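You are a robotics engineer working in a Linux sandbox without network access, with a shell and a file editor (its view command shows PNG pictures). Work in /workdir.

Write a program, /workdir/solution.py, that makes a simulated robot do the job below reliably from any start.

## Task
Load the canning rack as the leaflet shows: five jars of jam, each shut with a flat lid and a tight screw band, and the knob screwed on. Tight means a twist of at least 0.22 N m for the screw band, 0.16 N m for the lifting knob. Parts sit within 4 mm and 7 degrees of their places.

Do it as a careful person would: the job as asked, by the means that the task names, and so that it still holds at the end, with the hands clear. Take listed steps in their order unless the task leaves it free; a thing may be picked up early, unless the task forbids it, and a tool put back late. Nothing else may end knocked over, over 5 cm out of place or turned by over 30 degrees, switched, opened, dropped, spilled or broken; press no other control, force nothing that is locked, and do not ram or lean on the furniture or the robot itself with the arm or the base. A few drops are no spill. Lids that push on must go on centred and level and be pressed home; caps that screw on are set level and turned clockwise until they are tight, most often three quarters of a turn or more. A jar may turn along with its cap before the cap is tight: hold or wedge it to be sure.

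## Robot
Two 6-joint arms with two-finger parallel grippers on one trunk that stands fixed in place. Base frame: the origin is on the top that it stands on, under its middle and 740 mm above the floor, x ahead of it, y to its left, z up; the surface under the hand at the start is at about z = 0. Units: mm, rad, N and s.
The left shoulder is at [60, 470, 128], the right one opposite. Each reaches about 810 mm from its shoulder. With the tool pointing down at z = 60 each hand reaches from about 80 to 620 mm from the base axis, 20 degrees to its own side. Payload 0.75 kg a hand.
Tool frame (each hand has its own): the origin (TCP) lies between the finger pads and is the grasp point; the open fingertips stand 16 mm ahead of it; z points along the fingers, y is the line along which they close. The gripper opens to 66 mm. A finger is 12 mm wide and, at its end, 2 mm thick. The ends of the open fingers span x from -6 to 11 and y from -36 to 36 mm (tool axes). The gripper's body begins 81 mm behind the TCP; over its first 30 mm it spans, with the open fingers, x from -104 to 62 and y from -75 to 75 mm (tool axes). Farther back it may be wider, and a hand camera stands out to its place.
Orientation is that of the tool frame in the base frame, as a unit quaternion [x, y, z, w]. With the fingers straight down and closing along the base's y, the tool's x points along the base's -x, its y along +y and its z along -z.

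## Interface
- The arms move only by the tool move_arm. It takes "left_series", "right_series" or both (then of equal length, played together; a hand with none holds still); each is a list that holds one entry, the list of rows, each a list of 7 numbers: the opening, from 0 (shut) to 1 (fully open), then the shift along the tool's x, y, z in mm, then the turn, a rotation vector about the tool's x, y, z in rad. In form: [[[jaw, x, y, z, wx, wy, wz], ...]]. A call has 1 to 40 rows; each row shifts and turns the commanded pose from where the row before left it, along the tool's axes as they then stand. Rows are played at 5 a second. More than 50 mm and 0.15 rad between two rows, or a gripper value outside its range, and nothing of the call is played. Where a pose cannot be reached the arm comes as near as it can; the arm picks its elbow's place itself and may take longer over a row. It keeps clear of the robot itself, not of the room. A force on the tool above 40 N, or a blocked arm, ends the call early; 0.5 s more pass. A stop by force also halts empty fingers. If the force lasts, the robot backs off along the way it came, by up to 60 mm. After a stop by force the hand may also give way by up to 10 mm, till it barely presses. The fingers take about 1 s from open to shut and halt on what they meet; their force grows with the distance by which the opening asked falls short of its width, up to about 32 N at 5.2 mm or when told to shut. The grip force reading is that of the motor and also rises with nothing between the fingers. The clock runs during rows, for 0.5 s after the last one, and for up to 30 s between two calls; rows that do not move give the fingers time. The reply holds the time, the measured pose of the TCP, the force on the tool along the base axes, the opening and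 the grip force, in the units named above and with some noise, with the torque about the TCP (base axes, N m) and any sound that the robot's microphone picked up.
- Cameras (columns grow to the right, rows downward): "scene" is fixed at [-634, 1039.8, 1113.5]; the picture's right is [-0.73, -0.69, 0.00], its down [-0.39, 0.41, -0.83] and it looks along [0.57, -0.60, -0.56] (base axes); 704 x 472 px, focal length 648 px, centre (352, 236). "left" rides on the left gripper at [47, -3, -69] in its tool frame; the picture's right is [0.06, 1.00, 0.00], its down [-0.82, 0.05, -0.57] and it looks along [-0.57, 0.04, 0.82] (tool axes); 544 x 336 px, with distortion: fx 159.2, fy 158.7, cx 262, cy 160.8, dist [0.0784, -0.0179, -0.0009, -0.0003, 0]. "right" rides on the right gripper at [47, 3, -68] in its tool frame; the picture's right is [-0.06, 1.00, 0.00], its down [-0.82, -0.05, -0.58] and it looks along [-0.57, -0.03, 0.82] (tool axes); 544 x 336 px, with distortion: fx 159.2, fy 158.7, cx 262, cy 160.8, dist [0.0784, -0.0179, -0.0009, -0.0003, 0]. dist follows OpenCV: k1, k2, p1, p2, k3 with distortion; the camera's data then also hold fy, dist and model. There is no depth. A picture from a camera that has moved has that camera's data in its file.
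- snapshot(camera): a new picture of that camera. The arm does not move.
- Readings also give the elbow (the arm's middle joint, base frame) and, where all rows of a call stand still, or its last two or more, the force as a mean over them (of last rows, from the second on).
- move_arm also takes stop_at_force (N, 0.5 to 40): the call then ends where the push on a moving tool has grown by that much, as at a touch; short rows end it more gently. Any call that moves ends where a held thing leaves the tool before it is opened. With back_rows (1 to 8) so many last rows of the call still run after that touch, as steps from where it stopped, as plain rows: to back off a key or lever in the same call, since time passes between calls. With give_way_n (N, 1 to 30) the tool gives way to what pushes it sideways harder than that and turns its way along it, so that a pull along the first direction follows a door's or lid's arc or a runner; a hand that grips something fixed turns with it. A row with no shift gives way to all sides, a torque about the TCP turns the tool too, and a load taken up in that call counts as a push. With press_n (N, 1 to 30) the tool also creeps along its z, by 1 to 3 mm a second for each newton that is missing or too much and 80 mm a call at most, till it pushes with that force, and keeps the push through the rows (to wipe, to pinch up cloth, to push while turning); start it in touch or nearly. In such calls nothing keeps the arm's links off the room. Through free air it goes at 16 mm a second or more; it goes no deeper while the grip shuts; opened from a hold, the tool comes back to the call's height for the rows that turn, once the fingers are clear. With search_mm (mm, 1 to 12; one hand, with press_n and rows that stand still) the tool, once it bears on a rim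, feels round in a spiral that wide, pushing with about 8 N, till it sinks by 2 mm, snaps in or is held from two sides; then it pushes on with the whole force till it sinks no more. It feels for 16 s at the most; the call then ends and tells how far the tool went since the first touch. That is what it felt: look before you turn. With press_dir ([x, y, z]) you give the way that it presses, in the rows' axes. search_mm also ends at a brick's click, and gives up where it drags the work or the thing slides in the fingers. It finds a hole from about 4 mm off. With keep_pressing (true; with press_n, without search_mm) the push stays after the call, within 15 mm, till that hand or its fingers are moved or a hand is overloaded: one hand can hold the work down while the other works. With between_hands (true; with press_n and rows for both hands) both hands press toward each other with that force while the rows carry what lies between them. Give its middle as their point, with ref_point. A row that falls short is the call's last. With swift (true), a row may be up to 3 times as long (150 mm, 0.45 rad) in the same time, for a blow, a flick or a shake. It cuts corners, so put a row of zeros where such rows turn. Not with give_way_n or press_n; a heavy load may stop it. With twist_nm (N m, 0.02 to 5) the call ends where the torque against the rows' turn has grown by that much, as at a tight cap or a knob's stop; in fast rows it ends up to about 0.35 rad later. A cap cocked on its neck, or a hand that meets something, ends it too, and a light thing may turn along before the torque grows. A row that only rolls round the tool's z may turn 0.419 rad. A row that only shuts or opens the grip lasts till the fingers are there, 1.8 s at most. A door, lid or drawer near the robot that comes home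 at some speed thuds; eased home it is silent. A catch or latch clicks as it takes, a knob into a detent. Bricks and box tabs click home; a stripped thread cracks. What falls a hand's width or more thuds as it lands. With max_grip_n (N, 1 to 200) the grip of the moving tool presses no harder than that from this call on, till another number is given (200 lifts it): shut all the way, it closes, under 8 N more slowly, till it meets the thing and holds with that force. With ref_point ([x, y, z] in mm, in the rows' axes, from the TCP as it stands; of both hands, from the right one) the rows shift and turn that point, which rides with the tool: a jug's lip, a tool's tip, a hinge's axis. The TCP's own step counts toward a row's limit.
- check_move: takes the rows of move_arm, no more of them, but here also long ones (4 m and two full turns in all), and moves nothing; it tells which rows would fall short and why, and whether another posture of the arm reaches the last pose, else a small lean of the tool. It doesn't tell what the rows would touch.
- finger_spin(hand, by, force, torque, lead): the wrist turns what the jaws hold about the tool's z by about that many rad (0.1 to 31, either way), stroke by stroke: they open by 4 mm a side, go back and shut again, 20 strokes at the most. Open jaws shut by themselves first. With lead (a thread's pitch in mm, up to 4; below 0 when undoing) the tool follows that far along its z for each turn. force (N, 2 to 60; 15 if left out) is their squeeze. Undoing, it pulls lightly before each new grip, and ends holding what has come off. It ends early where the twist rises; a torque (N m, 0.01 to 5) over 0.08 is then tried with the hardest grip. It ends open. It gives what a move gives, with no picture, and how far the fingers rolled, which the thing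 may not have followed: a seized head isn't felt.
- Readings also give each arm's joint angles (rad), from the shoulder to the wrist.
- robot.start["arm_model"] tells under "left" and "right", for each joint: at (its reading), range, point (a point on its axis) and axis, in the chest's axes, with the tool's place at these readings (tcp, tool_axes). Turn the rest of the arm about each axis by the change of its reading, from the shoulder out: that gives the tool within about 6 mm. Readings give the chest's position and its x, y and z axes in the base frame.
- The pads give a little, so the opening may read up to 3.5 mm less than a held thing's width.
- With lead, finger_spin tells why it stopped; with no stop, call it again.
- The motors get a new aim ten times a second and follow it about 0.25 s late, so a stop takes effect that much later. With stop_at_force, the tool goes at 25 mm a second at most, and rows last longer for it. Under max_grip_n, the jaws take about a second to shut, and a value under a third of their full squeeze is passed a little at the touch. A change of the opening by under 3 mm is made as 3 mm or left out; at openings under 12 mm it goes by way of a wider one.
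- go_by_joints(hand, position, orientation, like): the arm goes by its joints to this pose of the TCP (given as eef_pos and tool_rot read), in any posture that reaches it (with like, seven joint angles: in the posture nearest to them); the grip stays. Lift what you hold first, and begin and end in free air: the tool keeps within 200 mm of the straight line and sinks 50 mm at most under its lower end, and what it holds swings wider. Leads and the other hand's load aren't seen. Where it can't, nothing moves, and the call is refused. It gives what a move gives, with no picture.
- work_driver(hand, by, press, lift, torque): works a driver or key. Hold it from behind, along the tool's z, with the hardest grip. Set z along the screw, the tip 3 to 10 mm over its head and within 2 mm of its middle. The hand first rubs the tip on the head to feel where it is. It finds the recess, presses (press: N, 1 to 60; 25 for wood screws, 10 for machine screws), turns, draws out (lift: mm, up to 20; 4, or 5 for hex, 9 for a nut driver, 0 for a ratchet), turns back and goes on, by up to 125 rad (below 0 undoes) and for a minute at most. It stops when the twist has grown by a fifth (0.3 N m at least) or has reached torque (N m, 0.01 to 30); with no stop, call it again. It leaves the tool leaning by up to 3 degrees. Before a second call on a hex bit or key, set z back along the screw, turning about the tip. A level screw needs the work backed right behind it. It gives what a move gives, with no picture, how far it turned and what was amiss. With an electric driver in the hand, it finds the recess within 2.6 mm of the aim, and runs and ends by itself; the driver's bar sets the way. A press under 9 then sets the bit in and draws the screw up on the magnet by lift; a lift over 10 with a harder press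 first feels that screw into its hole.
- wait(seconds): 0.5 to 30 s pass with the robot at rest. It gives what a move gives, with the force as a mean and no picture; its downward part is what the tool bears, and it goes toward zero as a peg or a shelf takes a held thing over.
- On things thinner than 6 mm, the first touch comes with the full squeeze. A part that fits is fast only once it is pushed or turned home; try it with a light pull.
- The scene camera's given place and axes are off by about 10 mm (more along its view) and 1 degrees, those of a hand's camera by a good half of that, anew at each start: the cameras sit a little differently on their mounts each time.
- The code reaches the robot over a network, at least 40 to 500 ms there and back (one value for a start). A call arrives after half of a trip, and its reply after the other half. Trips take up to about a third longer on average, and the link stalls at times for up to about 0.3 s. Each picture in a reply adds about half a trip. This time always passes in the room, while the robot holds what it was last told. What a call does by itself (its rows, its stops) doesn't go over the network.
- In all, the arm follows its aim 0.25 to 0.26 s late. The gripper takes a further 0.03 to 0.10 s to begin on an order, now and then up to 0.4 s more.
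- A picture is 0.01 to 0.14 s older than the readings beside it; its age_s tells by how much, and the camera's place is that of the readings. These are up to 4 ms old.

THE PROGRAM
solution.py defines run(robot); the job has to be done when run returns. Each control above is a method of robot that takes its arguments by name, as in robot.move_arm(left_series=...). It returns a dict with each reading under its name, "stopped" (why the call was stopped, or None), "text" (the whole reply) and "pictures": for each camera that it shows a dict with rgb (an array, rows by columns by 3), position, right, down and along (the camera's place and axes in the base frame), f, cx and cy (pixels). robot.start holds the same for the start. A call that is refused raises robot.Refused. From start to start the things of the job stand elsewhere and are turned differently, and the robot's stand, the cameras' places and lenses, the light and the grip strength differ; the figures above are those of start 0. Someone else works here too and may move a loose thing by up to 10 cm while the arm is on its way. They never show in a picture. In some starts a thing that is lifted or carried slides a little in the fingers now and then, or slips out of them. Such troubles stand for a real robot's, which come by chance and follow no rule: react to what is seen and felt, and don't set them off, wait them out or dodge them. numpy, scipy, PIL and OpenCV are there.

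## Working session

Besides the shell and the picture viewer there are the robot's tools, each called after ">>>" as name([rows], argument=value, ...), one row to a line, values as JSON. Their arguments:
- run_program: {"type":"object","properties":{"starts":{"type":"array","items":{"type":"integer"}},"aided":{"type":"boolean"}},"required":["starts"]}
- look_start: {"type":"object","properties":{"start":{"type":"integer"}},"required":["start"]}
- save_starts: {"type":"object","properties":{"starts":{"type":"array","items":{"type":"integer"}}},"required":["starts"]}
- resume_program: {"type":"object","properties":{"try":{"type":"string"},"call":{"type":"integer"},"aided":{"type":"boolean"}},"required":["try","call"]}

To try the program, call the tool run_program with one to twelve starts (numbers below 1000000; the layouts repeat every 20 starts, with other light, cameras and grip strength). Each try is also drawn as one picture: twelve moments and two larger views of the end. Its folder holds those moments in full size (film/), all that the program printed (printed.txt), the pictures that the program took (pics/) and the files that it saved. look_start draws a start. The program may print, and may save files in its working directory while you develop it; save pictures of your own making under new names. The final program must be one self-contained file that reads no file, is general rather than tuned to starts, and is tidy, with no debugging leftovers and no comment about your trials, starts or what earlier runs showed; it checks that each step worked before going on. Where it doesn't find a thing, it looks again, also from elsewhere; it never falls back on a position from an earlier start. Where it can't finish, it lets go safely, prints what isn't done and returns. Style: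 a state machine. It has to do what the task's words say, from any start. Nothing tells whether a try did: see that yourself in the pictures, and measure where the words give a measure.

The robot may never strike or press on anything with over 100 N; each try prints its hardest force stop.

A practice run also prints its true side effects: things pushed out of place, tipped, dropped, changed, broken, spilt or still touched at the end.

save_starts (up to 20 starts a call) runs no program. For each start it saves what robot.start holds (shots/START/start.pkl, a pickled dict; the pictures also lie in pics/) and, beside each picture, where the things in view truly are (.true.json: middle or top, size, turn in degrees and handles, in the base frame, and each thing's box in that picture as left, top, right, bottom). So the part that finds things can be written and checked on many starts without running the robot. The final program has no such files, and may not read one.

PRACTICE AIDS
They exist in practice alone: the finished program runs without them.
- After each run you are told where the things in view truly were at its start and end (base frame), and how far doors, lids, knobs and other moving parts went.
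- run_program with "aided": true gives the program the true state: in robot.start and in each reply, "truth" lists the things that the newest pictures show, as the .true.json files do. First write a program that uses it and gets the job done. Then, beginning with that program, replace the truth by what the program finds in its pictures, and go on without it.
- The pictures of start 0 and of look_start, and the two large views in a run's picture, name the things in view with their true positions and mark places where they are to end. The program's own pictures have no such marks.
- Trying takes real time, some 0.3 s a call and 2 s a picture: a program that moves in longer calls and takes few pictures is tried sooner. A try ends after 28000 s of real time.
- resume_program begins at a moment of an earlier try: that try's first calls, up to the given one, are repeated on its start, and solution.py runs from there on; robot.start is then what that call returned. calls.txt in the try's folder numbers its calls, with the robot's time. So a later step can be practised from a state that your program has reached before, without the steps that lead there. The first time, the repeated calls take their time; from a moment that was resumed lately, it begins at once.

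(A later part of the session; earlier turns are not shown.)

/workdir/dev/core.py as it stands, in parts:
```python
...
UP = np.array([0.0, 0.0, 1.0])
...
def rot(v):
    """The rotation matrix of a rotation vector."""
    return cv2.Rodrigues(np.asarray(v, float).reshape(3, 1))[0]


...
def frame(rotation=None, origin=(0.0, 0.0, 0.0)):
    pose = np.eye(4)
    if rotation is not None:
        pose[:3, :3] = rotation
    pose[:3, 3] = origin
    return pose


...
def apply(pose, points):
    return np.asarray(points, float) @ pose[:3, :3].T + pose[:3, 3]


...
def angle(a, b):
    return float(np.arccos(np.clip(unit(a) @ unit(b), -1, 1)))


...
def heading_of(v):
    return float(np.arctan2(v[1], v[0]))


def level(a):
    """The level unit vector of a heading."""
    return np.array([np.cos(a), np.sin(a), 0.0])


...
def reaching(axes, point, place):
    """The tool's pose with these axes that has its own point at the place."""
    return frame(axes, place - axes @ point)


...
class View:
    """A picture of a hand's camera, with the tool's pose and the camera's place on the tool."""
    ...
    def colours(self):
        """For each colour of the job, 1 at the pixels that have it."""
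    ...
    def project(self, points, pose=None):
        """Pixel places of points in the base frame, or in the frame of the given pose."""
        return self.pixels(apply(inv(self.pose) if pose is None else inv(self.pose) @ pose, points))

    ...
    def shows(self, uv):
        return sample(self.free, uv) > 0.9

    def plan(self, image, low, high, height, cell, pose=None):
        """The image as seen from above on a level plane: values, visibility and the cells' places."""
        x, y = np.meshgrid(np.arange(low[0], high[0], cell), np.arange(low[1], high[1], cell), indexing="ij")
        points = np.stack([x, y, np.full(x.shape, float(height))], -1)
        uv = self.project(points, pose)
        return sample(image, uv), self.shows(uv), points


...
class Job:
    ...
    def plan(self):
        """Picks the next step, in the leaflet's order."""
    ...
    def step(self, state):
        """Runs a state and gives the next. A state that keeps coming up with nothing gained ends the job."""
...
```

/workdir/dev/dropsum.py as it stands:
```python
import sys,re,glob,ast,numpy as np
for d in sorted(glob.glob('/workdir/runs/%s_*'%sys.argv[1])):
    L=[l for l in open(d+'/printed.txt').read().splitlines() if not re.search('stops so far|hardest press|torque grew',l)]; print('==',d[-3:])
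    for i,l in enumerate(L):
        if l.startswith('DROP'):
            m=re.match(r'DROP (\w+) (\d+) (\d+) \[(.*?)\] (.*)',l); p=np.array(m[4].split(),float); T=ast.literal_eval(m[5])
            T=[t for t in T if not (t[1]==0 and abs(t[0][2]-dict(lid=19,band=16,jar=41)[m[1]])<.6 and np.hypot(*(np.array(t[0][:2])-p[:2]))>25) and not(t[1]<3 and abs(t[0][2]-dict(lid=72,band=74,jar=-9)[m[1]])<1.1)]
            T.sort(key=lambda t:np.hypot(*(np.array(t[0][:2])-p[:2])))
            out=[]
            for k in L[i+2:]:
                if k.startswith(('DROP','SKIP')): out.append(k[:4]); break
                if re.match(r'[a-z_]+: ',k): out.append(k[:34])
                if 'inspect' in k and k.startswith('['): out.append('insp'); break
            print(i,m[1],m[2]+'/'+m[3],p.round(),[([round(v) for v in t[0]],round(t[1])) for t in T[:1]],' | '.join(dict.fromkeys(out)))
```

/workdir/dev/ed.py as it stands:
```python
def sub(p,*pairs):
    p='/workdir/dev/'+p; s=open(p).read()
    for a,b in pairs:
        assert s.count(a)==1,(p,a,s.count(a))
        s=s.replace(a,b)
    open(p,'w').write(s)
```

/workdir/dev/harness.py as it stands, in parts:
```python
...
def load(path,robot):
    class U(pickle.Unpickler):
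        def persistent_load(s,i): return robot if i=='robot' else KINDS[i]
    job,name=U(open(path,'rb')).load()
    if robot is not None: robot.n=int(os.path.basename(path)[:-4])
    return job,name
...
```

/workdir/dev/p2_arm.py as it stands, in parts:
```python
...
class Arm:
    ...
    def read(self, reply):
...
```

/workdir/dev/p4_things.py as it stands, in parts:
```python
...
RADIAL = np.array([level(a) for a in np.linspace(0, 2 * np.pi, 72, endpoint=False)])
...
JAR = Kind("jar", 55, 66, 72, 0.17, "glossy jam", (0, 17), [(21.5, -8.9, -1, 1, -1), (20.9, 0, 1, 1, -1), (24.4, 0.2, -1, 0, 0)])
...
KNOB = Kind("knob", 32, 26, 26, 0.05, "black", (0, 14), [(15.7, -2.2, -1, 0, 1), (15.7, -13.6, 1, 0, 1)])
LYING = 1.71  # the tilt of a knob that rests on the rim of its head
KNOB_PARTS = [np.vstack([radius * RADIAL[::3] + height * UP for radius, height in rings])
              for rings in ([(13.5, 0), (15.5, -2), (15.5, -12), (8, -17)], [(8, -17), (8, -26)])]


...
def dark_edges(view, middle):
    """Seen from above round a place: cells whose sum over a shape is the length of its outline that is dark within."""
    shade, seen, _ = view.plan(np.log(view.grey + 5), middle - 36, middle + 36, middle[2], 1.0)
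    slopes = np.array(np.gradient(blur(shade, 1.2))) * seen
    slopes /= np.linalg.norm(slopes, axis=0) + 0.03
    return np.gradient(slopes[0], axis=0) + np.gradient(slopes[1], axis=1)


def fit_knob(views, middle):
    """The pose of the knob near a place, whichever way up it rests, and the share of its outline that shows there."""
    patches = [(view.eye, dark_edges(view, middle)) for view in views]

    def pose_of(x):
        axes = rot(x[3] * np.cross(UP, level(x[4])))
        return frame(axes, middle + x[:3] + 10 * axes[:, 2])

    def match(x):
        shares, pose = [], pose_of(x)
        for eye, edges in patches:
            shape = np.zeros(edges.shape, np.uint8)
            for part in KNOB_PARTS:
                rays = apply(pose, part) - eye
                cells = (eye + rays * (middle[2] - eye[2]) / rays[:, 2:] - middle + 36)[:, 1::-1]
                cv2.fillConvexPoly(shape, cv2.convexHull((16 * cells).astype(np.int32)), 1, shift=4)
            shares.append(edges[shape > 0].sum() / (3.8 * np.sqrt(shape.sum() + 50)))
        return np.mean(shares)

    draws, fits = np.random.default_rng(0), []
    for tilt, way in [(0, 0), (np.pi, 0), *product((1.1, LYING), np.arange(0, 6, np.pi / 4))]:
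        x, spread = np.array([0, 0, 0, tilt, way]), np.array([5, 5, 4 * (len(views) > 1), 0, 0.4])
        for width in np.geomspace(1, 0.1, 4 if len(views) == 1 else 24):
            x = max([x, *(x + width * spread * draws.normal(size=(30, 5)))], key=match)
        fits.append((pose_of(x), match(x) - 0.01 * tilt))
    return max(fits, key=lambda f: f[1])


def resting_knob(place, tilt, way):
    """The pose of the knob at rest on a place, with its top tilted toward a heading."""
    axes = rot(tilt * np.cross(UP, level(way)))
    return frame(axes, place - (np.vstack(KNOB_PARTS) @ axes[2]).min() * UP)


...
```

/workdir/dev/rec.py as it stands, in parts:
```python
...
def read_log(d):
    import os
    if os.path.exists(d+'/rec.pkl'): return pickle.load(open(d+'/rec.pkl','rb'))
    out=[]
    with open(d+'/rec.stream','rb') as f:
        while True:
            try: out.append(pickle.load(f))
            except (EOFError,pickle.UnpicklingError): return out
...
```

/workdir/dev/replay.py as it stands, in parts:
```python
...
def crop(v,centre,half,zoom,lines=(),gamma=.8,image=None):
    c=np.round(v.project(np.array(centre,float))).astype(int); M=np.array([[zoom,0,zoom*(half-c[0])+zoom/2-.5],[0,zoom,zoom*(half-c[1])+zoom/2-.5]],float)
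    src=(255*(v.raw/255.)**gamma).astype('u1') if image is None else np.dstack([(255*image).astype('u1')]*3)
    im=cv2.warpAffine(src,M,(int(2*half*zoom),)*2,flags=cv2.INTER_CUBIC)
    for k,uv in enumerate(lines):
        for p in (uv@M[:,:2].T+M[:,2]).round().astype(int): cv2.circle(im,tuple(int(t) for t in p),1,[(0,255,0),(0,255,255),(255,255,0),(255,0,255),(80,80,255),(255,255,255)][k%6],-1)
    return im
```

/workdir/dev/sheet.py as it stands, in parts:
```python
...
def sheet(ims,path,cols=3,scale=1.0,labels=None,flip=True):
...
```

```bash
cd /workdir && cat dev/p3_view.py
```

```text
# ---------------------------------------------------------------- pictures

# A finger's outline in the tool frame, with y counted from the inner face: far edge, tip, near edge.
FINGER = np.array([[[-2.28, 0, 15.85], [-26.96, 6.89, -52.07]],
                   [[-2.28, 0, 15.85], [7.48, 0, 15.87]],
                   [[7.48, 1.78, 15.87], [17.83, 24.64, -35.95]]])
WOOD_HUES = np.array([0.23, -0.31])


def blur(image, sigma):
    return cv2.GaussianBlur(image, (0, 0), sigma)


def sample(image, uv):
    """The image's values at pixel places."""
    flat = np.asarray(uv, np.float32).reshape(-1, 2)
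    padded = np.resize(flat, (-(-max(len(flat), 1) // 256), 256, 2))
    values = cv2.remap(image, padded, None, cv2.INTER_LINEAR, borderMode=cv2.BORDER_REPLICATE)
    return values.reshape(-1, *image.shape[2:])[:len(flat)].reshape(uv.shape[:-1] + image.shape[2:])


def fit(residual, x, spread, scale=0.5, rounds=4):
    """Robust Gauss-Newton for residuals in pixels; x is drawn toward 0 with the given spread."""
    x, spread = np.array(x, float), np.asarray(spread, float)
    for _ in range(rounds):
        r = residual(x)
        slopes = np.stack([(residual(x + e * 1e-3) - r) * 1e3 for e in np.diag(spread)], 1)
        weighted = slopes.T / (scale ** 2 + r ** 2)
        x -= spread * np.linalg.solve(weighted @ slopes + np.eye(len(x)), weighted @ r + x / spread)
    return x


def steepest(profiles, steps, reach):
    """Where each profile (sampled every half pixel) rises most within reach, and by how much."""
    rise = profiles[:, 4:] - profiles[:, :-4]
    places = steps[2:-2]
    best = np.where(np.abs(places) <= reach, rise * (1 - 0.3 * (places / reach) ** 2), -np.inf).argmax(1)
    near = np.clip(best[:, None] + np.arange(-3, 4), 0, len(places) - 1)
    weights = np.maximum(np.take_along_axis(rise, near, 1), 0) ** 3 + 1e-12
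    return (weights * places[near]).sum(1) / weights.sum(1), rise[np.arange(len(rise)), best]


def across(uv, normals, reach):
    """Pixel places along each normal, and their distances."""
    steps = np.arange(-np.ceil(reach) - 2.5, np.ceil(reach) + 2.6, 0.5)
    return uv[:, None] + steps[:, None] * normals[:, None], steps


def camera_pose(picture):
    axes = np.array([picture["right"], picture["down"], picture["along"]]).T
    return frame(rot(rotvec(axes)), picture["position"])


class View:
    """A picture of a hand's camera, with the tool's pose and the camera's place on the tool."""

    def __init__(self, picture, tool, mount, width, cast=(0.0, 0.0)):
        self.rgb = blur(picture["rgb"].astype(np.float32), 0.5)
        self.grey = self.rgb.mean(2)
        self.size = np.array(self.grey.shape[::-1])
        self.focal = np.array([picture["f"], picture.get("fy", picture["f"])])
        self.centre = np.array([picture["cx"], picture["cy"]]) - 0.5
        self.dist = picture.get("dist", np.zeros(5))
        self.tool, self.mount, self.width, self.cast = tool, mount, width, cast
        self.free = self.beside_fingers()

    @property
    def pose(self):
        return self.tool @ self.mount

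    @property
    def eye(self):
        return self.pose[:3, 3]

    @cached_property
    def hues(self):
        """How much redder and how much bluer than green each pixel is, less the camera's cast."""
        red, green, blue = np.log(blur(self.rgb, 0.7) + 3).transpose(2, 0, 1)
        return red - green - self.cast[0], blue - green - self.cast[1]

    def wood_cast(self):
        """The camera's cast, from the hues of the wooden top."""
        wood = np.dstack(self.hues)[self.colours["wood"] * self.free > 0.9]
        return self.cast + np.median(wood, 0) - WOOD_HUES if len(wood) > 2000 else self.cast

    @cached_property
    def colours(self):
        """For each colour of the job, 1 at the pixels that have it."""
        red, blue = self.hues
        wood = (red > 0.0) & (red < 0.6) & (blue < -0.14) & (red + blue > -0.25)
        teal = (red < -0.13) & (red + blue < -0.1) & (blue > -0.16)
        light = self.grey / np.percentile(self.grey[self.free > 0], 40)
        jam = (red > 0.3) & (red + blue > 0.27)
        masks = {"jam": jam, "glossy jam": jam | ((light > 1.2) & (red > 0.15) & (red + blue > 0.09)),
                 "steel": (red + blue > -0.07) & (red < 0.22) & (blue > -0.14) & (self.grey > 50),
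                 "gold": (blue < -0.16) & (red + blue < -0.16),
                 "black": (light < 0.58) & (red + blue > -0.1) & (red < 0.3),
                 "wood": wood, "table": wood | teal}
        return {name: blur(mask.astype(np.float32), 0.7) for name, mask in masks.items()}

    def pixels(self, local):
        """Pixel places of points in the camera's frame."""
        k1, k2, p1, p2 = self.dist[:4]
        depth = np.maximum(local[..., 2], 1.0)
        x, y = local[..., 0] / depth, local[..., 1] / depth
        r2 = np.minimum(x * x + y * y, 3.6)
        gain = 1 + r2 * (k1 + r2 * k2)
        return np.stack([x * gain + 2 * p1 * x * y + p2 * (r2 + 2 * x * x),
                         y * gain + p1 * (r2 + 2 * y * y) + 2 * p2 * x * y], -1) * self.focal + self.centre

    def project(self, points, pose=None):
        """Pixel places of points in the base frame, or in the frame of the given pose."""
        return self.pixels(apply(inv(self.pose) if pose is None else inv(self.pose) @ pose, points))

    def rays(self, uv):
        local = np.concatenate([(uv - self.centre) / self.focal, np.ones(uv.shape[:-1] + (1,))], -1)
        for _ in range(8):
            local[..., :2] += 0.9 * (uv - self.pixels(local)) / self.focal
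        return unit(local @ self.pose[:3, :3].T)

    def on_plane(self, uv, height, pose=np.eye(4)):
        """Where the pixels' rays meet the plane at this height, in the frame of the pose."""
        eye, rays = apply(inv(pose), self.eye), self.rays(uv) @ pose[:3, :3]
        return eye + rays * ((height - eye[2]) / np.minimum(rays[..., 2:], -1e-3))

    def beside_fingers(self):
        """1 for the pixels that show neither the fingers nor the picture's border."""
        free = np.zeros(self.grey.shape, np.uint8)
        free[3:-3, 3:-3] = 1
        shares = np.linspace(0, 1.15, 12)[:, None]
        far, _, near = FINGER[:, :1] + shares * (FINGER[:, 1:] - FINGER[:, :1])
        for side in (1, -1):
            outline = (np.vstack([far[::-1], FINGER[1, 1:], near]) + [0, self.width / 2, 0]) * [1, side, 1]
            uv = self.project(outline, self.tool)
            edge = self.centre[0] + side * 900
            uv = np.vstack([uv, [[edge, uv[-1, 1] - 25], [edge, 900], [uv[0, 0], 900]]])
            cv2.fillPoly(free, [uv.round().astype(np.int32)], 0)
        return cv2.erode(free, np.ones((5, 5), np.uint8)).astype(np.float32)

    def hide(self, pose, radius, height):
        """Leaves out the pixels that a round thing with its top at this pose covers."""
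        circle = radius * np.array([level(a) for a in np.linspace(0, 2 * np.pi, 24)])
        uv = self.project(np.vstack([circle, circle - height * UP]), pose)
        cv2.fillConvexPoly(self.free, cv2.convexHull(uv.round().astype(np.int32)), 0.0)

    def shows(self, uv):
        return sample(self.free, uv) > 0.9

    def plan(self, image, low, high, height, cell, pose=None):
        """The image as seen from above on a level plane: values, visibility and the cells' places."""
        x, y = np.meshgrid(np.arange(low[0], high[0], cell), np.arange(low[1], high[1], cell), indexing="ij")
        points = np.stack([x, y, np.full(x.shape, float(height))], -1)
        uv = self.project(points, pose)
        return sample(image, uv), self.shows(uv), points


def find_mount(views, nominal):
    """The camera's true place on the tool, from the outlines of the fingers; None if they don't fit."""
    shares = [np.linspace(0.08, 0.92, 24), np.linspace(0.25, 0.75, 4), np.linspace(0.08, 0.85, 24)]
    line = np.vstack([a + t[:, None] * (b - a) for (a, b), t in zip(FINGER, shares)])
    ahead = np.vstack([np.tile(unit(b - a), (len(t), 1)) for (a, b), t in zip(FINGER, shares)])
    outward = np.r_[np.full(24, -1.0), np.ones(28)]
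    spread = np.array([6, 6, 10, 0.01, 0.01, 0.01])

    def mount(x):
        return nominal @ frame(rot(x[3:]), x[:3])

    def outline(view, x):
        points = np.stack([line, line + ahead]) + [0, view.width / 2, 0]
        uv, beyond = view.pixels(apply(inv(mount(x)), np.concatenate([points, points * [1, -1, 1]], 1)))
        return uv, unit(beyond - uv)[:, ::-1] * [1, -1] * np.r_[outward, -outward][:, None]

    def contrast(x, gap):
        total = 0.0
        for view, soft in zip(views, softened):
            uv, normals = outline(view, x)
            total += np.clip(sample(soft, uv + gap * normals) - sample(soft, uv - gap * normals), -0.3, 0.6).mean()
        return total

    def misfit(x):
        return np.concatenate([((outline(view, x)[0] - uv) * normals).sum(1)[ok] for view, uv, normals, ok in edges])

    softened = [np.log(blur(view.grey, 1.5) + 5) for view in views]
    draws, x = np.random.default_rng(0), np.zeros(6)
    for count, width, gap in ((500, 0.85, 8), (300, 0.3, 5), (200, 0.1, 3)):
        x = max([x, *(x + draws.normal(size=(count, 6)) * spread * width)], key=lambda v: contrast(v, gap))
    for reach in (8, 5, 3, 2.5):
        edges = []
        for view in views:
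            uv, normals = outline(view, x)
            places, steps = across(uv, normals, reach)
            profiles = sample(view.grey, places)
            rough = steepest(np.log(profiles + 10), steps, reach)[0]
            uv = uv + rough[:, None] * normals
            places, steps = across(uv, normals, 1.5)
            offsets, rise = steepest(sample(view.grey, places), steps, 1.5)
            inside = ((uv > 3) & (uv < view.size - 4)).all(1)
            edges.append((view, uv + offsets[:, None] * normals, normals, inside & (rise > 8)))
        x = fit(misfit, x, spread, 0.4)
    return mount(x) if (np.abs(misfit(x)) < 0.6).sum() > 50 * len(views) else None


# ---------------------------------------------------------------- the rack

PLATE_RADIUS, PLATE_TOP, HOLE_PITCH = 101.0, 6.0, 12.0
HOLES = np.array([HOLE_PITCH * (k + 4 / 3) * level(2 * np.pi * i / count) + PLATE_TOP * UP
                  for k, count in enumerate((8, 14, 20, 27, 33, 39, 46)) for i in range(count)])
HOLE_TREE = cKDTree(HOLES)
LOOKALIKE = 0.955  # a turn of the plate after which its outer holes lie nearly as before


def dark_spots(view, low, high, pose=None):
    """Pixel places of the hole-sized dark spots at the height of the rack's plate."""
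    shade, seen, points = view.plan(np.log(view.grey + 5), low, high, PLATE_TOP, 0.75, pose)
    spots = blur(shade, 4.0) - blur(shade, 1.7)
    i, j = np.nonzero(((spots == ndimage.maximum_filter(spots, 9)) & (spots > 0.09) & seen)[2:-2, 2:-2])
    i, j = i + 2, j + 2
    top, before, after = spots[i, j], np.stack([spots[i - 1, j], spots[i, j - 1]]), np.stack([spots[i + 1, j], spots[i, j + 1]])
    places = points[i, j]
    places[:, :2] += (0.375 * (after - before) / (2 * top - after - before + 1e-9)).T
    return view.project(places, pose)


def match_holes(view, uv, rack, spread, gates=(3.5, 2.0, 1.2)):
    """Fits the rack's pose to the dark spots; gives it and the number of holes that match."""
    x = np.zeros(6)
    for gate in gates:
        gaps, which = HOLE_TREE.query(view.on_plane(uv, PLATE_TOP, nudged(rack, x)))
        near = gaps < gate
        if near.sum() < 8:
            return rack, 0
        x = fit(lambda v: (view.project(HOLES[which[near]], nudged(rack, v)) - uv[near]).ravel(), x, spread, gate / 4, 3)
    rack = nudged(rack, x)
    return rack, int((HOLE_TREE.query(view.on_plane(uv, PLATE_TOP, rack))[0] < 0.9).sum())


def search_rack(view, low, high):
    """The rack's pose from the pattern of its holes, looked for in a stretch of the top; or None."""
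    uv = dark_spots(view, np.subtract(low, PLATE_RADIUS), np.add(high, PLATE_RADIUS))
    red, green, blue = sample(blur(view.rgb, 3), uv).T
    uv = uv[(red < 1.35 * blue) & (green < 1.25 * red)]
    if len(uv) < 40:
        return None
    spots = view.on_plane(uv, PLATE_TOP)[:, :2]
    tree = cKDTree(spots)
    regular = (np.abs(tree.query(spots, 5)[0][:, 1:] - 13) < 4.5).sum(1) >= 3
    if regular.sum() < 25:
        return None
    middle = spots[regular][np.argmax(cKDTree(spots[regular]).query_ball_point(spots[regular], 70, return_length=True))]
    for _ in range(4):
        middle = spots[regular & (np.linalg.norm(spots - middle, axis=1) < 110)].mean(0)
    near = np.linalg.norm(spots - middle, axis=1) < 135
    uv, spots = uv[near], spots[near]
    centres = middle + np.stack(np.meshgrid(*[np.arange(-50, 50.1, 1.25)] * 2), -1).reshape(-1, 2)
    rounds = np.linalg.norm(spots - centres[:, None], axis=2) / HOLE_PITCH
    scales = np.arange(0.92, 1.081, 0.02)
    scores = np.array([(np.cos(2 * np.pi * (rounds * s - 4 / 3)) * (rounds * s < 7.9)).sum(1) for s in scales])
    scores[scores < ndimage.maximum_filter(scores.reshape(-1, 81, 81), 3).reshape(scores.shape)] = 0
    spread = np.array([15, 15, 15, 0.06, 0.06, 0.06])
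    best, most = None, 39
    for s, c in zip(*np.unravel_index(np.argsort(-scores, axis=None)[:4], scores.shape)):
        start = frame(origin=view.eye + scales[s] * (np.r_[centres[c], 0] - view.eye))

        def off_circle(x):
            radii = np.hypot(*view.on_plane(uv, PLATE_TOP, nudged(start, x))[:, :2].T) / HOLE_PITCH - 4 / 3
            return HOLE_PITCH * (radii - np.clip(np.round(radii), 0, 6))

        rack = nudged(start, fit(off_circle, np.zeros(6), spread, 1.0, 6))
        places = view.on_plane(uv, PLATE_TOP, rack)
        turns = [rot(UP * a) for a in np.radians(np.arange(0, 360, 0.75))]
        turn = max(turns, key=lambda t: np.exp(-HOLE_TREE.query(places @ t)[0] ** 2 / 4).sum())
        rack, count = match_holes(view, uv, rack @ frame(turn), spread)
        if count > most:
            best, most = rack, count
        if count > 0.7 * len(uv):
            break
    if best is None:
        return None
    return max((track_rack(view, best @ frame(rot(UP * LOOKALIKE * k))) for k in (0, 1, -1, 2, -2)), key=lambda f: f[1])[0]


def track_rack(view, rack, spread=(6, 6, 6, 0.03, 0.03, 0.03)):
    """The rack's pose near a known one, and the number of holes that bear it out."""
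    uv = dark_spots(view, (-102, -102), (102, 102), rack)
    return match_holes(view, uv, rack, spread)


def likely_racks(view, near, reach=115.0, cell=1.5):
    """Level poses of the rack round a place for which most dark spots fall on holes, even where jars hide many."""
    uv = dark_spots(view, near - reach - PLATE_RADIUS, near + reach + PLATE_RADIUS)
    spots = view.on_plane(uv, PLATE_TOP)[:, :2] - (near - reach)
    size, peaks = int(2 * reach / cell), []
    for turn in np.radians(np.arange(360)):
        cells = np.floor((spots[:, None] - (HOLES @ rot(UP * turn).T)[:, :2]) / cell).astype(int).reshape(-1, 2)
        cells = cells[((cells >= 0) & (cells < size)).all(1)]
        votes = blur(np.bincount(cells @ [size, 1], minlength=size * size).reshape(size, size).astype(np.float32), 0.8)
        peaks.append((votes.max(), turn, np.unravel_index(votes.argmax(), votes.shape)))
    return [frame(rot(UP * turn), [*(near - reach + cell * np.add(place, 0.5)), 0]) for _, turn, place in sorted(peaks)[-8:]]
```

```bash
cd /workdir && cat dev/rec.py dev/exp.py dev/sheet.py dev/ed.py dev/build.py; python3 dev/dropsum.py 027 | cut -c1-200 | head -70
```

```text
import pickle, zlib, numpy as np
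class Recorder:
    """wraps the robot; logs calls to rec.stream, one pickle each"""
    def __init__(s,robot,keep_truth=True):
        s._r=robot; s.start=robot.start; s.Refused=robot.Refused; s.tag=None; s.truth=robot.start.get('truth'); s.n=0
        s.f=open('rec.stream','wb'); pickle.dump(('start',{},robot.start),s.f)
    def __getattr__(s,name):
        f=getattr(s._r,name)
        def g(**k):
            r=f(**k); s.n+=1; pickle.dump((name,dict(k,tag=s.tag,n=s.n),r),s.f); s.f.flush()
            for l in r.get('text','').splitlines():
                if not l.startswith(('left','right','chest','time','taken','stops so far','hardest press')): print('    NOTE',s.n,l[:150])
            if r.get('truth') is not None: s.truth=r['truth']
            return r
        return g
    def save(s): s.f.flush()
def read_log(d):
    import os
    if os.path.exists(d+'/rec.pkl'): return pickle.load(open(d+'/rec.pkl','rb'))
    out=[]
    with open(d+'/rec.stream','rb') as f:
        while True:
            try: out.append(pickle.load(f))
            except (EOFError,pickle.UnpicklingError): return out
def shots(path):
    """[(tag, side, picture, last move reply, truth)]"""
    log=pickle.load(open(path,'rb')); last=log[0][2]; out=[]
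    for n,k,r in log[1:]:
        if n=='snapshot': out.append((k['tag'],k['camera'],r['pictures'][k['camera']],last,r.get('truth')))
        elif 'time' in r: last=r
    return log[0][2],out
from harness import *
def tr(robot,near):
    s=''; y={}
    for t in sorted(robot.truth or [],key=lambda t:t['name']):
        m=np.array(t['centre'])
        if (np.linalg.norm(m[:2]-near[:2])<25 or 'rack' in t['name']) and 'lid' not in t['name']: s+=' %s %s y%d t%d'%(t['name'][-4:],m.astype(int),t['yaw'],t['tilt']); y[t['name'][-3:]]=t['yaw']
    return s+(' rel %d'%((y['jar']-y['and'])%360) if 'jar' in y and 'and' in y else '')
def end(robot):
    robot.save(); print('\n'*3+' '*2000)
import cv2, numpy as np
def sheet(ims,path,cols=3,scale=1.0,labels=None,flip=True):
    out=[]
    for i,im in enumerate(ims):
        im=np.ascontiguousarray(im[::-1,::-1] if flip else im)
        if scale!=1: im=cv2.resize(im,None,fx=scale,fy=scale,interpolation=cv2.INTER_CUBIC if scale>1 else cv2.INTER_AREA)
        if im.ndim==2: im=np.dstack([im]*3)
        im=np.ascontiguousarray(im[:,:,::-1])
        cv2.putText(im,str(labels[i] if labels else i),(5,18),0,0.55,(0,255,255),1)
        out.append(im)
    H=max(o.shape[0] for o in out); W=max(o.shape[1] for o in out)
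    out=[np.pad(o,((0,H-o.shape[0]),(0,W-o.shape[1]),(0,0))) for o in out]
    while len(out)%cols: out.append(np.zeros_like(out[0]))
    cv2.imwrite(path,np.vstack([np.hstack(out[i:i+cols]) for i in range(0,len(out),cols)]))
def sub(p,*pairs):
    p='/workdir/dev/'+p; s=open(p).read()
    for a,b in pairs:
        assert s.count(a)==1,(p,a,s.count(a))
        s=s.replace(a,b)
    open(p,'w').write(s)
import glob,sys
def core(): return ''.join(open(f).read() for f in sorted(glob.glob('/workdir/dev/p[0-9]_*.py')))
if __name__=='__main__':
    open('/workdir/dev/core.py','w').write(core())
    if len(sys.argv)>1 and sys.argv[1]=='final':
        head=open('/workdir/dev/head.txt').read()
        open('/workdir/solution.py','w').write(head+''.join(l for l in core().splitlines(True) if not l.rstrip().endswith('#dbg')))
== 160
22 jar 2/23 [ 284. -244.  141.] [([279, -254, 41], 0)] insp
62 jar 13/29 [ 332. -118.  100.] [([396, -176, 27], 92)] insp
103 jar 8/26 [ 383. -271.  144.] [([436, -229, 35], 92)] insp
== 163
23 jar 7/19 [ 294. -122.   99.] [([296, -142, 37], 13)] insp
62 jar 17/25 [261. -35. 145.] [([273, -74, 48], 50)] insp
115 jar 1/21 [ 456. -206.  115.] [([470, -274, 35], 92)] place: the right arm stopped on it | insp
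== 164
23 jar 9/20 [ 214. -108.  150.] [([290, -137, 27], 90)] insp
64 jar 2/29 [ 422. -208.  150.] [([422, -212, 41], 0)] insp
103 jar 3/24 [ 365. -310.  146.] [([278, -287, 35], 90)] pick: the jar isn't where it was s | insp
== 165
22 jar 10/21 [ 277. -114.   99.] [([271, -136, 37], 11)] insp
63 jar 12/32 [ 337. -143.  122.] [([326, -245, 35], 90)] pick: the right arm can't reach [  | insp
113 jar 18/26 [ 332. -158.  145.] [([326, -245, 35], 90)] insp
== 166
20 jar 15/21 [290. -49.  98.] [([265, -69, 46], 25)] insp
56 jar 18/30 [ 275. -111.  145.] [([265, -69, 46], 25)] insp
96 jar 2/24 [ 463. -264.  149.] [([340, -303, 35], 92)] find: no loose jar is to be seen w | SKIP
== 167
31 jar 13/20 [261. -72. 100.] [([278, -62, 48], 38)] insp
90 jar 3/30 [ 437. -211.  148.] [([445, -219, 41], 0)] insp
128 jar 21/27 [ 325. -133.  147.] [([355, -150, 33], 0)] place: the right arm stopped on it | insp
```

```bash
cd /workdir && cat > dev/calib.py <<'EOF'
"""dev: replays the first states of a run without checkpoints, to get its calibration; gives calibrated views"""
from exp import *
from rec import read_log
import io,contextlib
class Replayer:
    Refused=RuntimeError
    def __init__(s,log): s.log=log; s.start=log[0][2]; s.i=0
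    def __getattr__(s,name):
        def g(**k):
            s.i+=1; assert s.log[s.i][0]==name,(s.i,name,s.log[s.i][0]); return s.log[s.i][2]
        return g
def cal(d):
    p='/workdir/runs/'+d+'/cal.pkl'
    if not os.path.exists(p):
        import glob
        cks=sorted(glob.glob('/workdir/runs/'+d+'/ck/*.pkl'),key=lambda f:int(f.split('/')[-1][:-4]))
        if cks: job,_=load(cks[-1],None)
        else:
            job=Job(Replayer(read_log('/workdir/runs/'+d))); s=job.fit_cameras
            with contextlib.redirect_stdout(io.StringIO()):
                while s!=job.plan: s=job.step(s)
        pickle.dump(({k:(h.offsets,h.mount,getattr(h,'cast',np.zeros(2))) for k,h in job.hands.items()},job.rack),open(p,'wb'))
    return pickle.load(open(p,'rb'))
def cviews(d,pred):
    c,rack=cal(d); log=read_log('/workdir/runs/'+d); job=Job(Replayer(log)); job.rack=rack; out=[]
    for k,h in job.hands.items(): h.offsets,h.mount,h.cast=c[k]
    for name,k,r in log[1:]:
        if name=='snapshot':
            if pred(k,r):
                h=job.hands[k['camera']]; v=View(r['pictures'][h.side],h.pose,h.mount,h.width,h.cast); v.raw=r['pictures'][h.side]['rgb']; v.n=k['n']; v.tag=k['tag']; v.truth=r.get('truth'); v.side=h.side; v.run=d; out.append(v)
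        elif 'time' in r:
            for h in job.hands.values(): h.read(r)
    return job,out
EOF
cat > /tmp/a.py <<'EOF'
import sys; sys.path.insert(0,'/workdir/dev')
from calib import *
from replay import crop
from sheet import sheet
ims=[];labs=[];D=[]
for s in (160,163,164,165,166,167):
    d='027_start%d'%s
    job,V=cviews(d,lambda k,r:k['camera']=='right' and any('jar' in t['name'] and t['tilt']>20 and t['centre'][2]<55 for t in r.get('truth') or []))
    print(d,len(V),job.rack[:3,3])
    seen=set()
    for v in V:
        for t in v.truth:
            if 'jar' in t['name'] and t['tilt']>20 and t['centre'][2]<55:
                c=np.array(t['centre'],float); uv=v.project(c); key=tuple((c/15).round())
                if v.shows(uv[None])[0] and key not in seen and np.linalg.norm((c-v.eye)[:2])<150:
                    seen.add(key); ims.append(crop(v,c,60,2.2)); labs.append('%d %d t%d'%(s,v.n,t['tilt'])); print(t)
sheet(ims,'/workdir/v/a.png',5,1,labs)
EOF
python3 /tmp/a.py | cut -c1-260
```

```text
027_start160 55 [208.98 -36.56   0.  ]
{'name': 'canning jar', 'centre': [396.0, -176.0, 27.0], 'size': [55.0, 55.0, 66.0], 'yaw': 46.0, 'tilt': 92, 'foot_top_z': [-9.0, 62.0]}
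{'name': 'canning jar', 'centre': [436.0, -229.0, 35.0], 'size': [55.0, 55.0, 66.0], 'yaw': 148.0, 'tilt': 92, 'foot_top_z': [-1.0, 70.0]}
027_start163 31 [208.72 -35.72   0.  ]
{'name': 'canning jar', 'centre': [273.0, -74.0, 48.0], 'size': [55.0, 55.0, 66.0], 'yaw': 161.0, 'tilt': 50, 'foot_top_z': [6.0, 91.0]}
{'name': 'canning jar', 'centre': [470.0, -274.0, 35.0], 'size': [55.0, 55.0, 66.0], 'yaw': 2.0, 'tilt': 92, 'foot_top_z': [-1.0, 70.0]}
{'name': 'canning jar', 'centre': [288.0, -109.0, 48.0], 'size': [55.0, 55.0, 66.0], 'yaw': 174.0, 'tilt': 45, 'foot_top_z': [4.0, 93.0]}
{'name': 'canning jar', 'centre': [405.0, -333.0, 35.0], 'size': [55.0, 55.0, 66.0], 'yaw': 99.0, 'tilt': 90, 'foot_top_z': [-4.0, 74.0]}
027_start164 54 [207.33 -39.3   -0.  ]
{'name': 'canning jar', 'centre': [290.0, -137.0, 27.0], 'size': [55.0, 55.0, 66.0], 'yaw': 94.0, 'tilt': 90, 'foot_top_z': [-4.0, 59.0]}
{'name': 'canning jar', 'centre': [278.0, -287.0, 35.0], 'size': [55.0, 55.0, 66.0], 'yaw': 51.0, 'tilt': 90, 'foot_top_z': [4.0, 67.0]}
027_start165 57 [206.33 -34.94  -0.  ]
{'name': 'canning jar', 'centre': [326.0, -245.0, 35.0], 'size': [55.0, 55.0, 66.0], 'yaw': 176.0, 'tilt': 90, 'foot_top_z': [4.0, 67.0]}
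{'name': 'canning jar', 'centre': [147.0, -217.0, 27.0], 'size': [55.0, 55.0, 66.0], 'yaw': -154.0, 'tilt': 92, 'foot_top_z': [-9.0, 62.0]}
027_start166 43 [207.25 -36.07  -0.  ]
{'name': 'canning jar', 'centre': [265.0, -69.0, 46.0], 'size': [55.0, 55.0, 66.0], 'yaw': 72.0, 'tilt': 25, 'foot_top_z': [3.0, 90.0]}
{'name': 'canning jar', 'centre': [353.0, -87.0, 27.0], 'size': [55.0, 55.0, 66.0], 'yaw': 80.0, 'tilt': 92, 'foot_top_z': [-9.0, 62.0]}
{'name': 'canning jar', 'centre': [340.0, -303.0, 35.0], 'size': [55.0, 55.0, 66.0], 'yaw': -29.0, 'tilt': 92, 'foot_top_z': [-1.0, 70.0]}
027_start167 45 [207.41 -46.21   0.  ]
{'name': 'canning jar', 'centre': [278.0, -62.0, 48.0], 'size': [55.0, 55.0, 66.0], 'yaw': 138.0, 'tilt': 38, 'foot_top_z': [0.0, 95.0]}
```

View /workdir/v/a.png

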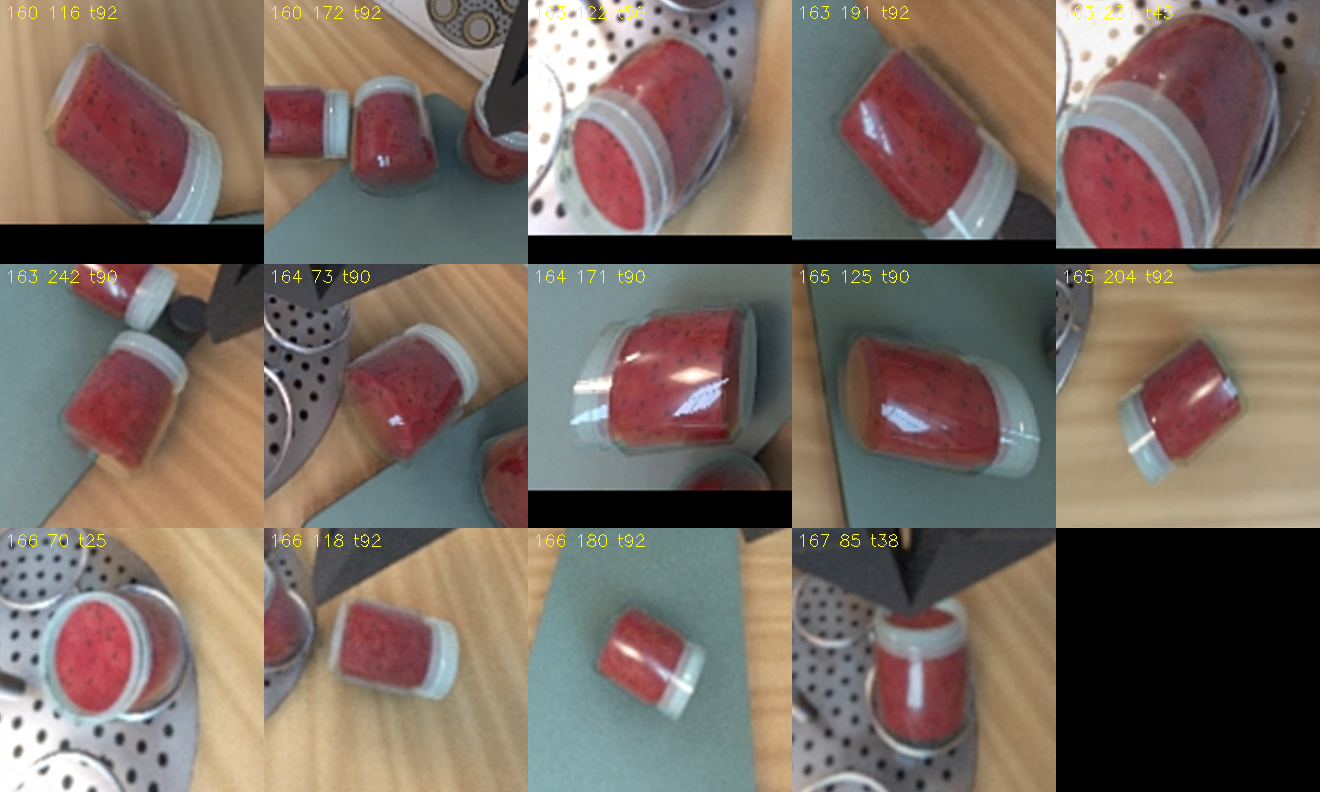

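```bash
cd /workdir && cat > /tmp/a.py <<'EOF'
import sys; sys.path.insert(0,'/workdir/dev')
from calib import *
from replay import crop
from sheet import sheet
D=[]
for s in (160,163,164,165,166,167):
    d='027_start%d'%s
    job,V=cviews(d,lambda k,r:k['camera']=='right' and k['tag'] in('find','dropped','place','pick','inspect'))
    D.append((s,job.rack,[(v.n,v.tag,dict(rgb=v.raw,f=v.focal[0],fy=v.focal[1],cx=v.centre[0]+.5,cy=v.centre[1]+.5,dist=v.dist),v.tool,v.mount,v.width,v.cast,[t for t in v.truth if 'jar' in t['name'] or 'rack' in t['name']]) for v in V]))
    print(s,len(V))
pickle.dump(D,open('/workdir/dev/fallen.pkl','wb'))
ims=[];labs=[]
for s,rack,L in D:
    seen=set()
    for n,tag,p,tool,mount,w,cast,T in L:
        v=View(p,tool,mount,w,cast); v.raw=p['rgb']
        for t in T:
            if 'jar' in t['name'] and t['tilt']>20 and t['centre'][2]<55:
                c=np.array(t['centre'],float); uv=v.project(c); key=tuple((c/15).round())
                if v.shows(uv[None])[0] and key not in seen and np.linalg.norm((c-v.eye)[:2])<150:
                    seen.add(key)
                    light=v.grey/np.percentile(v.grey[v.free>0],40)
                    C=v.colours; pale=(1-C['glossy jam'])*(1-C['wood'])*(light>1.15)
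                    a=crop(v,c,60,1.6,image=C['glossy jam'])[...,0]; b=crop(v,c,60,1.6,image=pale)[...,0]; e=crop(v,c,60,1.6,image=C['table'])[...,0]
                    ims.append(np.dstack([a,b,e])); labs.append('%d %d t%d'%(s,n,t['tilt']))
sheet(ims,'/workdir/v/a.png',5,1,labs)
EOF
python3 /tmp/a.py | cut -c1-260
```

```text
160 67
163 45
164 57
165 73
166 46
167 48
```

View /workdir/v/a.png

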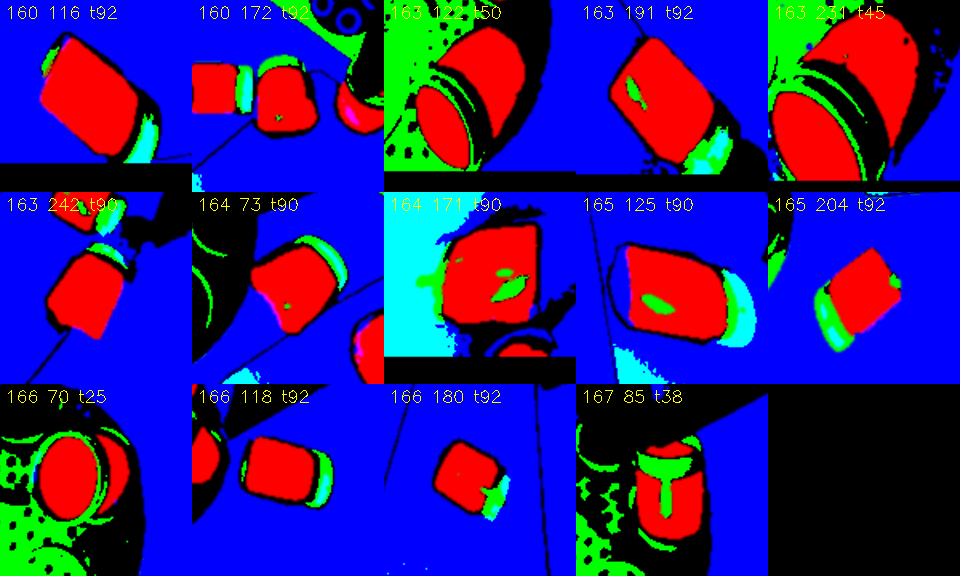

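```bash
cd /workdir && cat > /tmp/e.py <<'EOF'
import sys; sys.path.insert(0,'/workdir/dev')
from ed import sub
sub('p4_things.py',
('''LYING = 1.71  # the tilt of a knob that rests on the rim of its head
KNOB_PARTS = [np.vstack([radius * RADIAL[::3] + height * UP for radius, height in rings])
              for rings in ([(13.5, 0), (15.5, -2), (15.5, -12), (8, -17)], [(8, -17), (8, -26)])]
''','''LYING = {KNOB: 1.71, JAR: np.pi / 2}  # the tilt of one that rests on its side


def hull(*rings):
    """Points of a convex round part, from its (radius, height) rings."""
    return np.vstack([radius * RADIAL[::3] + height * UP for radius, height in rings])


KNOB_PARTS = [hull((13.5, 0), (15.5, -2), (15.5, -12), (8, -17)), hull((8, -17), (8, -26))]  # head and stem
JAR_PARTS = [hull((24.5, -63)), hull((24.5, -62), (24.5, -16)), hull((24.5, -15), (24.5, 0)), hull((20, -4))]  # foot, jam, neck, mouth
'''),
('''def fit_knob(views, middle):
    """The pose of the knob near a place, whichever way up it rests, and the share of its outline that shows there."""
    patches = [(view.eye, dark_edges(view, middle)) for view in views]

    def pose_of(x):
        axes = rot(x[3] * np.cross(UP, level(x[4])))
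        return frame(axes, middle + x[:3] + 10 * axes[:, 2])

    def match(x):
        shares, pose = [], pose_of(x)
        for eye, edges in patches:
            shape = np.zeros(edges.shape, np.uint8)
            for part in KNOB_PARTS:
                rays = apply(pose, part) - eye
                cells = (eye + rays * (middle[2] - eye[2]) / rays[:, 2:] - middle + 36)[:, 1::-1]
                cv2.fillConvexPoly(shape, cv2.convexHull((16 * cells).astype(np.int32)), 1, shift=4)
            shares.append(edges[shape > 0].sum() / (3.8 * np.sqrt(shape.sum() + 50)))
        return np.mean(shares)

    draws, fits = np.random.default_rng(0), []
    for tilt, way in [(0, 0), (np.pi, 0), *product((1.1, LYING), np.arange(0, 6, np.pi / 4))]:
        x, spread = np.array([0, 0, 0, tilt, way]), np.array([5, 5, 4 * (len(views) > 1), 0, 0.4])
        for width in np.geomspace(1, 0.1, 4 if len(views) == 1 else 24):
            x = max([x, *(x + width * spread * draws.normal(size=(30, 5)))], key=match)
        fits.append((pose_of(x), match(x) - 0.01 * tilt))
    return max(fits, key=lambda f: f[1])


def resting_knob(place, tilt, way):
    """The pose of the knob at rest on a place, with its top tilted toward a heading."""
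    axes = rot(tilt * np.cross(UP, level(way)))
    return frame(axes, place - (np.vstack(KNOB_PARTS) @ axes[2]).min() * UP)
''','''def tilted_axes(tilt, way):
    """The axes of a thing whose top is tilted toward a heading."""
    return rot(tilt * np.cross(UP, level(way)))


def paint(parts, pose, eye, middle, size):
    """Seen from above round a place: for each cell, the number (from 1) of the part that the eye sees there, or 0."""
    shape = np.zeros((size, size), np.uint8)
    sights = [apply(pose, part) - eye for part in parts]
    for k in np.argsort([-np.linalg.norm(rays.mean(0)) for rays in sights]):
        cells = (eye + sights[k] * (middle[2] - eye[2]) / sights[k][:, 2:] - middle + size / 2)[:, 1::-1]
        cv2.fillConvexPoly(shape, cv2.convexHull((16 * cells).astype(np.int32)), int(k) + 1, shift=4)
    return shape


def best_rest(match, middle, depth, starts, spread, rounds):
    """The pose that matches best, and how well, by a random search from each (tilt, way); its middle lies at this depth."""
    def pose_of(x):
        return reaching(tilted_axes(*x[3:]), -depth * UP, middle + x[:3])

    draws, fits = np.random.default_rng(0), []
    for tilt, way in starts:
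        x = np.array([0, 0, 0, tilt, way])
        for width in np.geomspace(1, 0.1, rounds):
            x = max([x, *(x + width * np.array(spread) * draws.normal(size=(30, 5)))], key=lambda v: match(pose_of(v)))
        fits.append((pose_of(x), match(pose_of(x)) - 0.01 * tilt))
    return max(fits, key=lambda f: f[1])


def fit_knob(views, middle):
    """The pose of the knob near a place, whichever way up it rests, and the share of its outline that shows there."""
    patches, several = [(view.eye, dark_edges(view, middle)) for view in views], len(views) > 1

    def match(pose):
        shapes = [(paint(KNOB_PARTS, pose, eye, middle, len(edges)) > 0, edges) for eye, edges in patches]
        return np.mean([edges[shape].sum() / (3.8 * np.sqrt(shape.sum() + 50)) for shape, edges in shapes])

    starts = [(0, 0), (np.pi, 0), *product((1.1, LYING[KNOB]), np.arange(0, 6, np.pi / 4))]
    return best_rest(match, middle, 10, starts, [5, 5, 4 * several, 0, 0.4], 24 if several else 4)


def jar_marks(view, middle):
    """Seen from above round a place: how each cell speaks for the background and for each part of a jar."""
    jam, seen, _ = view.plan(view.colours["glossy jam"], middle - 60, middle + 60, middle[2], 1.0)
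    blue = view.plan(np.log(view.rgb[..., 2] + 5), middle - 60, middle + 60, middle[2], 1.0)[0]
    pale = np.clip((blue - np.median(blue[jam < 0.5])) / 0.3, 0, 1)
    return seen * np.array([0 * jam, jam / 2, 2 * jam - 1, pale * (1 - jam) - jam, 2 * jam - 1])


def fit_fallen_jar(views, middle):
    """The pose of a jar that lies or leans near a place, and how much of it the colours bear out."""
    patches, several = [(view.eye, jar_marks(view, middle)) for view in views], len(views) > 1

    def match(pose):
        shapes = [(paint(JAR_PARTS, pose, eye, middle, marks.shape[1]), marks) for eye, marks in patches]
        return np.mean([np.take_along_axis(marks, shape[None], 0).sum() for shape, marks in shapes]) / 2800

    starts = product((0.7, LYING[JAR]), np.arange(0, 6, np.pi / 3))
    return best_rest(match, middle, JAR.height / 2, starts, [7, 7, 5 * several, 0.15 * several, 0.4], 20 if several else 6)


def resting(kind, place, tilt, way):
    """The pose of a jar or the knob at rest on a place, with its top tilted toward a heading."""
    axes = tilted_axes(tilt, way)
    points = np.vstack(KNOB_PARTS) if kind is KNOB else hull((kind.width / 2, 0), (kind.width / 2, -kind.height))
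    return frame(axes, place - (points @ axes[2]).min() * UP - MIDDLE[kind] * axes[:, 2] * [-1, -1, 0])
'''))
EOF
python3 /tmp/e.py && sed -i 's/^LYING = {KNOB: 1.71, JAR: np.pi \/ 2}.*/&\nMIDDLE = {KNOB: 7.0, JAR: 33.0}  # how far below its top a fallen one is gripped/' dev/p4_things.py && python3 dev/build.py && cat > dev/fallentest.py <<'EOF'
from calib import *
from replay import crop
from sheet import sheet
import time
D=pickle.load(open('/workdir/dev/fallen.pkl','rb'))
ims=[];labs=[]
for s,rack,L in D:
    G={}; off=None
    for n,tag,p,tool,mount,w,cast,T in L:
        for t in T:
            if 'rack' in t['name'] and off is None: off=(rack[:3,3]-t['centre'])*[1,1,0]
        for t in T:
            if 'jar' in t['name'] and t['tilt']>20 and t['centre'][2]<55:
                v=View(p,tool,mount,w,cast); v.raw=p['rgb']; v.n=n
                c=np.array(t['centre'],float); uv=v.project(c+np.array([[0,0,0],[20,0,0],[-20,0,0],[0,20,0],[0,-20,0]]))
                if v.shows(uv).all() and np.linalg.norm((c-v.eye)[:2])<1.3*(v.eye[2]-35) and w>60: G.setdefault((tuple(c),t['tilt']),[]).append(v)
    for (c,tilt),V in G.items():
        c=np.array(c)+off
        V.sort(key=lambda v:np.linalg.norm(c-v.eye)); 
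        for vs in ([V[0]],V[:3]) if len(V)>1 else ([V[0]],):
            t0=time.time(); pose,q=fit_fallen_jar(vs,np.r_[c[:2]+[5,-4],36])
            print(s,[v.n for v in vs],c.round(),tilt,'err',(apply(pose,-33*UP)-c).round(1),'tilt %.0f way %.0f q %.2f %.1fs'%(np.degrees(angle(pose[:3,2],UP)),np.degrees(heading_of(pose[:3,2])),q,time.time()-t0))
        v=V[0]; ims.append(crop(v,c,70,1.6,[v.project(p,pose) for p in JAR_PARTS[1:3]])); labs.append('%d %d t%d'%(s,v.n,tilt))
sheet(ims,'/workdir/v/a.png',5,1,labs)
EOF
cd dev && python3 fallentest.py
```

```text
160 [214] [ 393. -177.   27.] 92 err [-0.1 -4.9  9. ] tilt 90 way -41 q 0.88 0.4s
160 [214, 218, 216] [ 393. -177.   27.] 92 err [ 0.8 -0.  -5.3] tilt 92 way -39 q 0.94 3.5s
160 [174] [ 433. -230.   35.] 92 err [-3.8  1.4  1. ] tilt 90 way 128 q 1.08 0.4s
160 [174, 172, 178] [ 433. -230.   35.] 92 err [-1.4  0.8  2.2] tilt 76 way 52 q 1.08 3.5s
160 [218] [ 432. -230.   35.] 92 err [-0.5  1.2  1. ] tilt 90 way 53 q 1.04 0.4s
160 [218, 212, 214] [ 432. -230.   35.] 92 err [ 0.2  0.7 -1. ] tilt 92 way 52 q 1.03 3.5s
163 [128] [269. -74.  48.] 50 err [  1.  -11.3 -12. ] tilt 40 way -108 q 0.78 0.4s
163 [128, 126, 130] [269. -74.  48.] 50 err [-2.1 -0.7  2.6] tilt 55 way -106 q 0.66 3.6s
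163 [175] [269. -73.  48.] 50 err [ -7.6   3.9 -12. ] tilt 40 way -115 q 1.08 0.4sTraceback (most recent call last):
  File "/workdir/dev/fallentest.py", line 21, in <module>
    t0=time.time(); pose,q=fit_fallen_jar(vs,np.r_[c[:2]+[5,-4],36])
                           ~~~~~~~~~~~~~~^^^^^^^^^^^^^^^^^^^^^^^^^^^
  File "/workdir/dev/core.py", line 840, in fit_fallen_jar
    return best_rest(match, middle, JAR.height / 2, starts, [7, 7, 5 * several, 0.15 * several, 0.4], 20 if several else 6)
  File "/workdir/dev/core.py", line 806, in best_rest
    x = max([x, *(x + width * np.array(spread) * draws.normal(size=(30, 5)))], key=lambda v: match(pose_of(v)))
  File "/workdir/dev/core.py", line 806, in <lambda>
    x = max([x, *(x + width * np.array(spread) * draws.normal(size=(30, 5)))], key=lambda v: match(pose_of(v)))
                                                                                             ~~~~~^^^^^^^^^^^^
  File "/workdir/dev/core.py", line 837, in match
    return np.mean([np.take_along_axis(marks, shape[None], 0).sum() for shape, marks in shapes]) / 2800
                    ~~~~~~~~~~~~~~~~~~^^^^^^^^^^^^^^^^^^^^^^^
    return arr[_make_along_axis_idx(arr_shape, indices, axis)]
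           ~~~^^^^^^^^^^^^^^^^^^^^^^^^^^^^^^^^^^^^^^^^^^^^^^^^
IndexError: shape mismatch: indexing arrays could not be broadcast together with shapes (1,121,121) (1,121,1) (1,1,120) 
```

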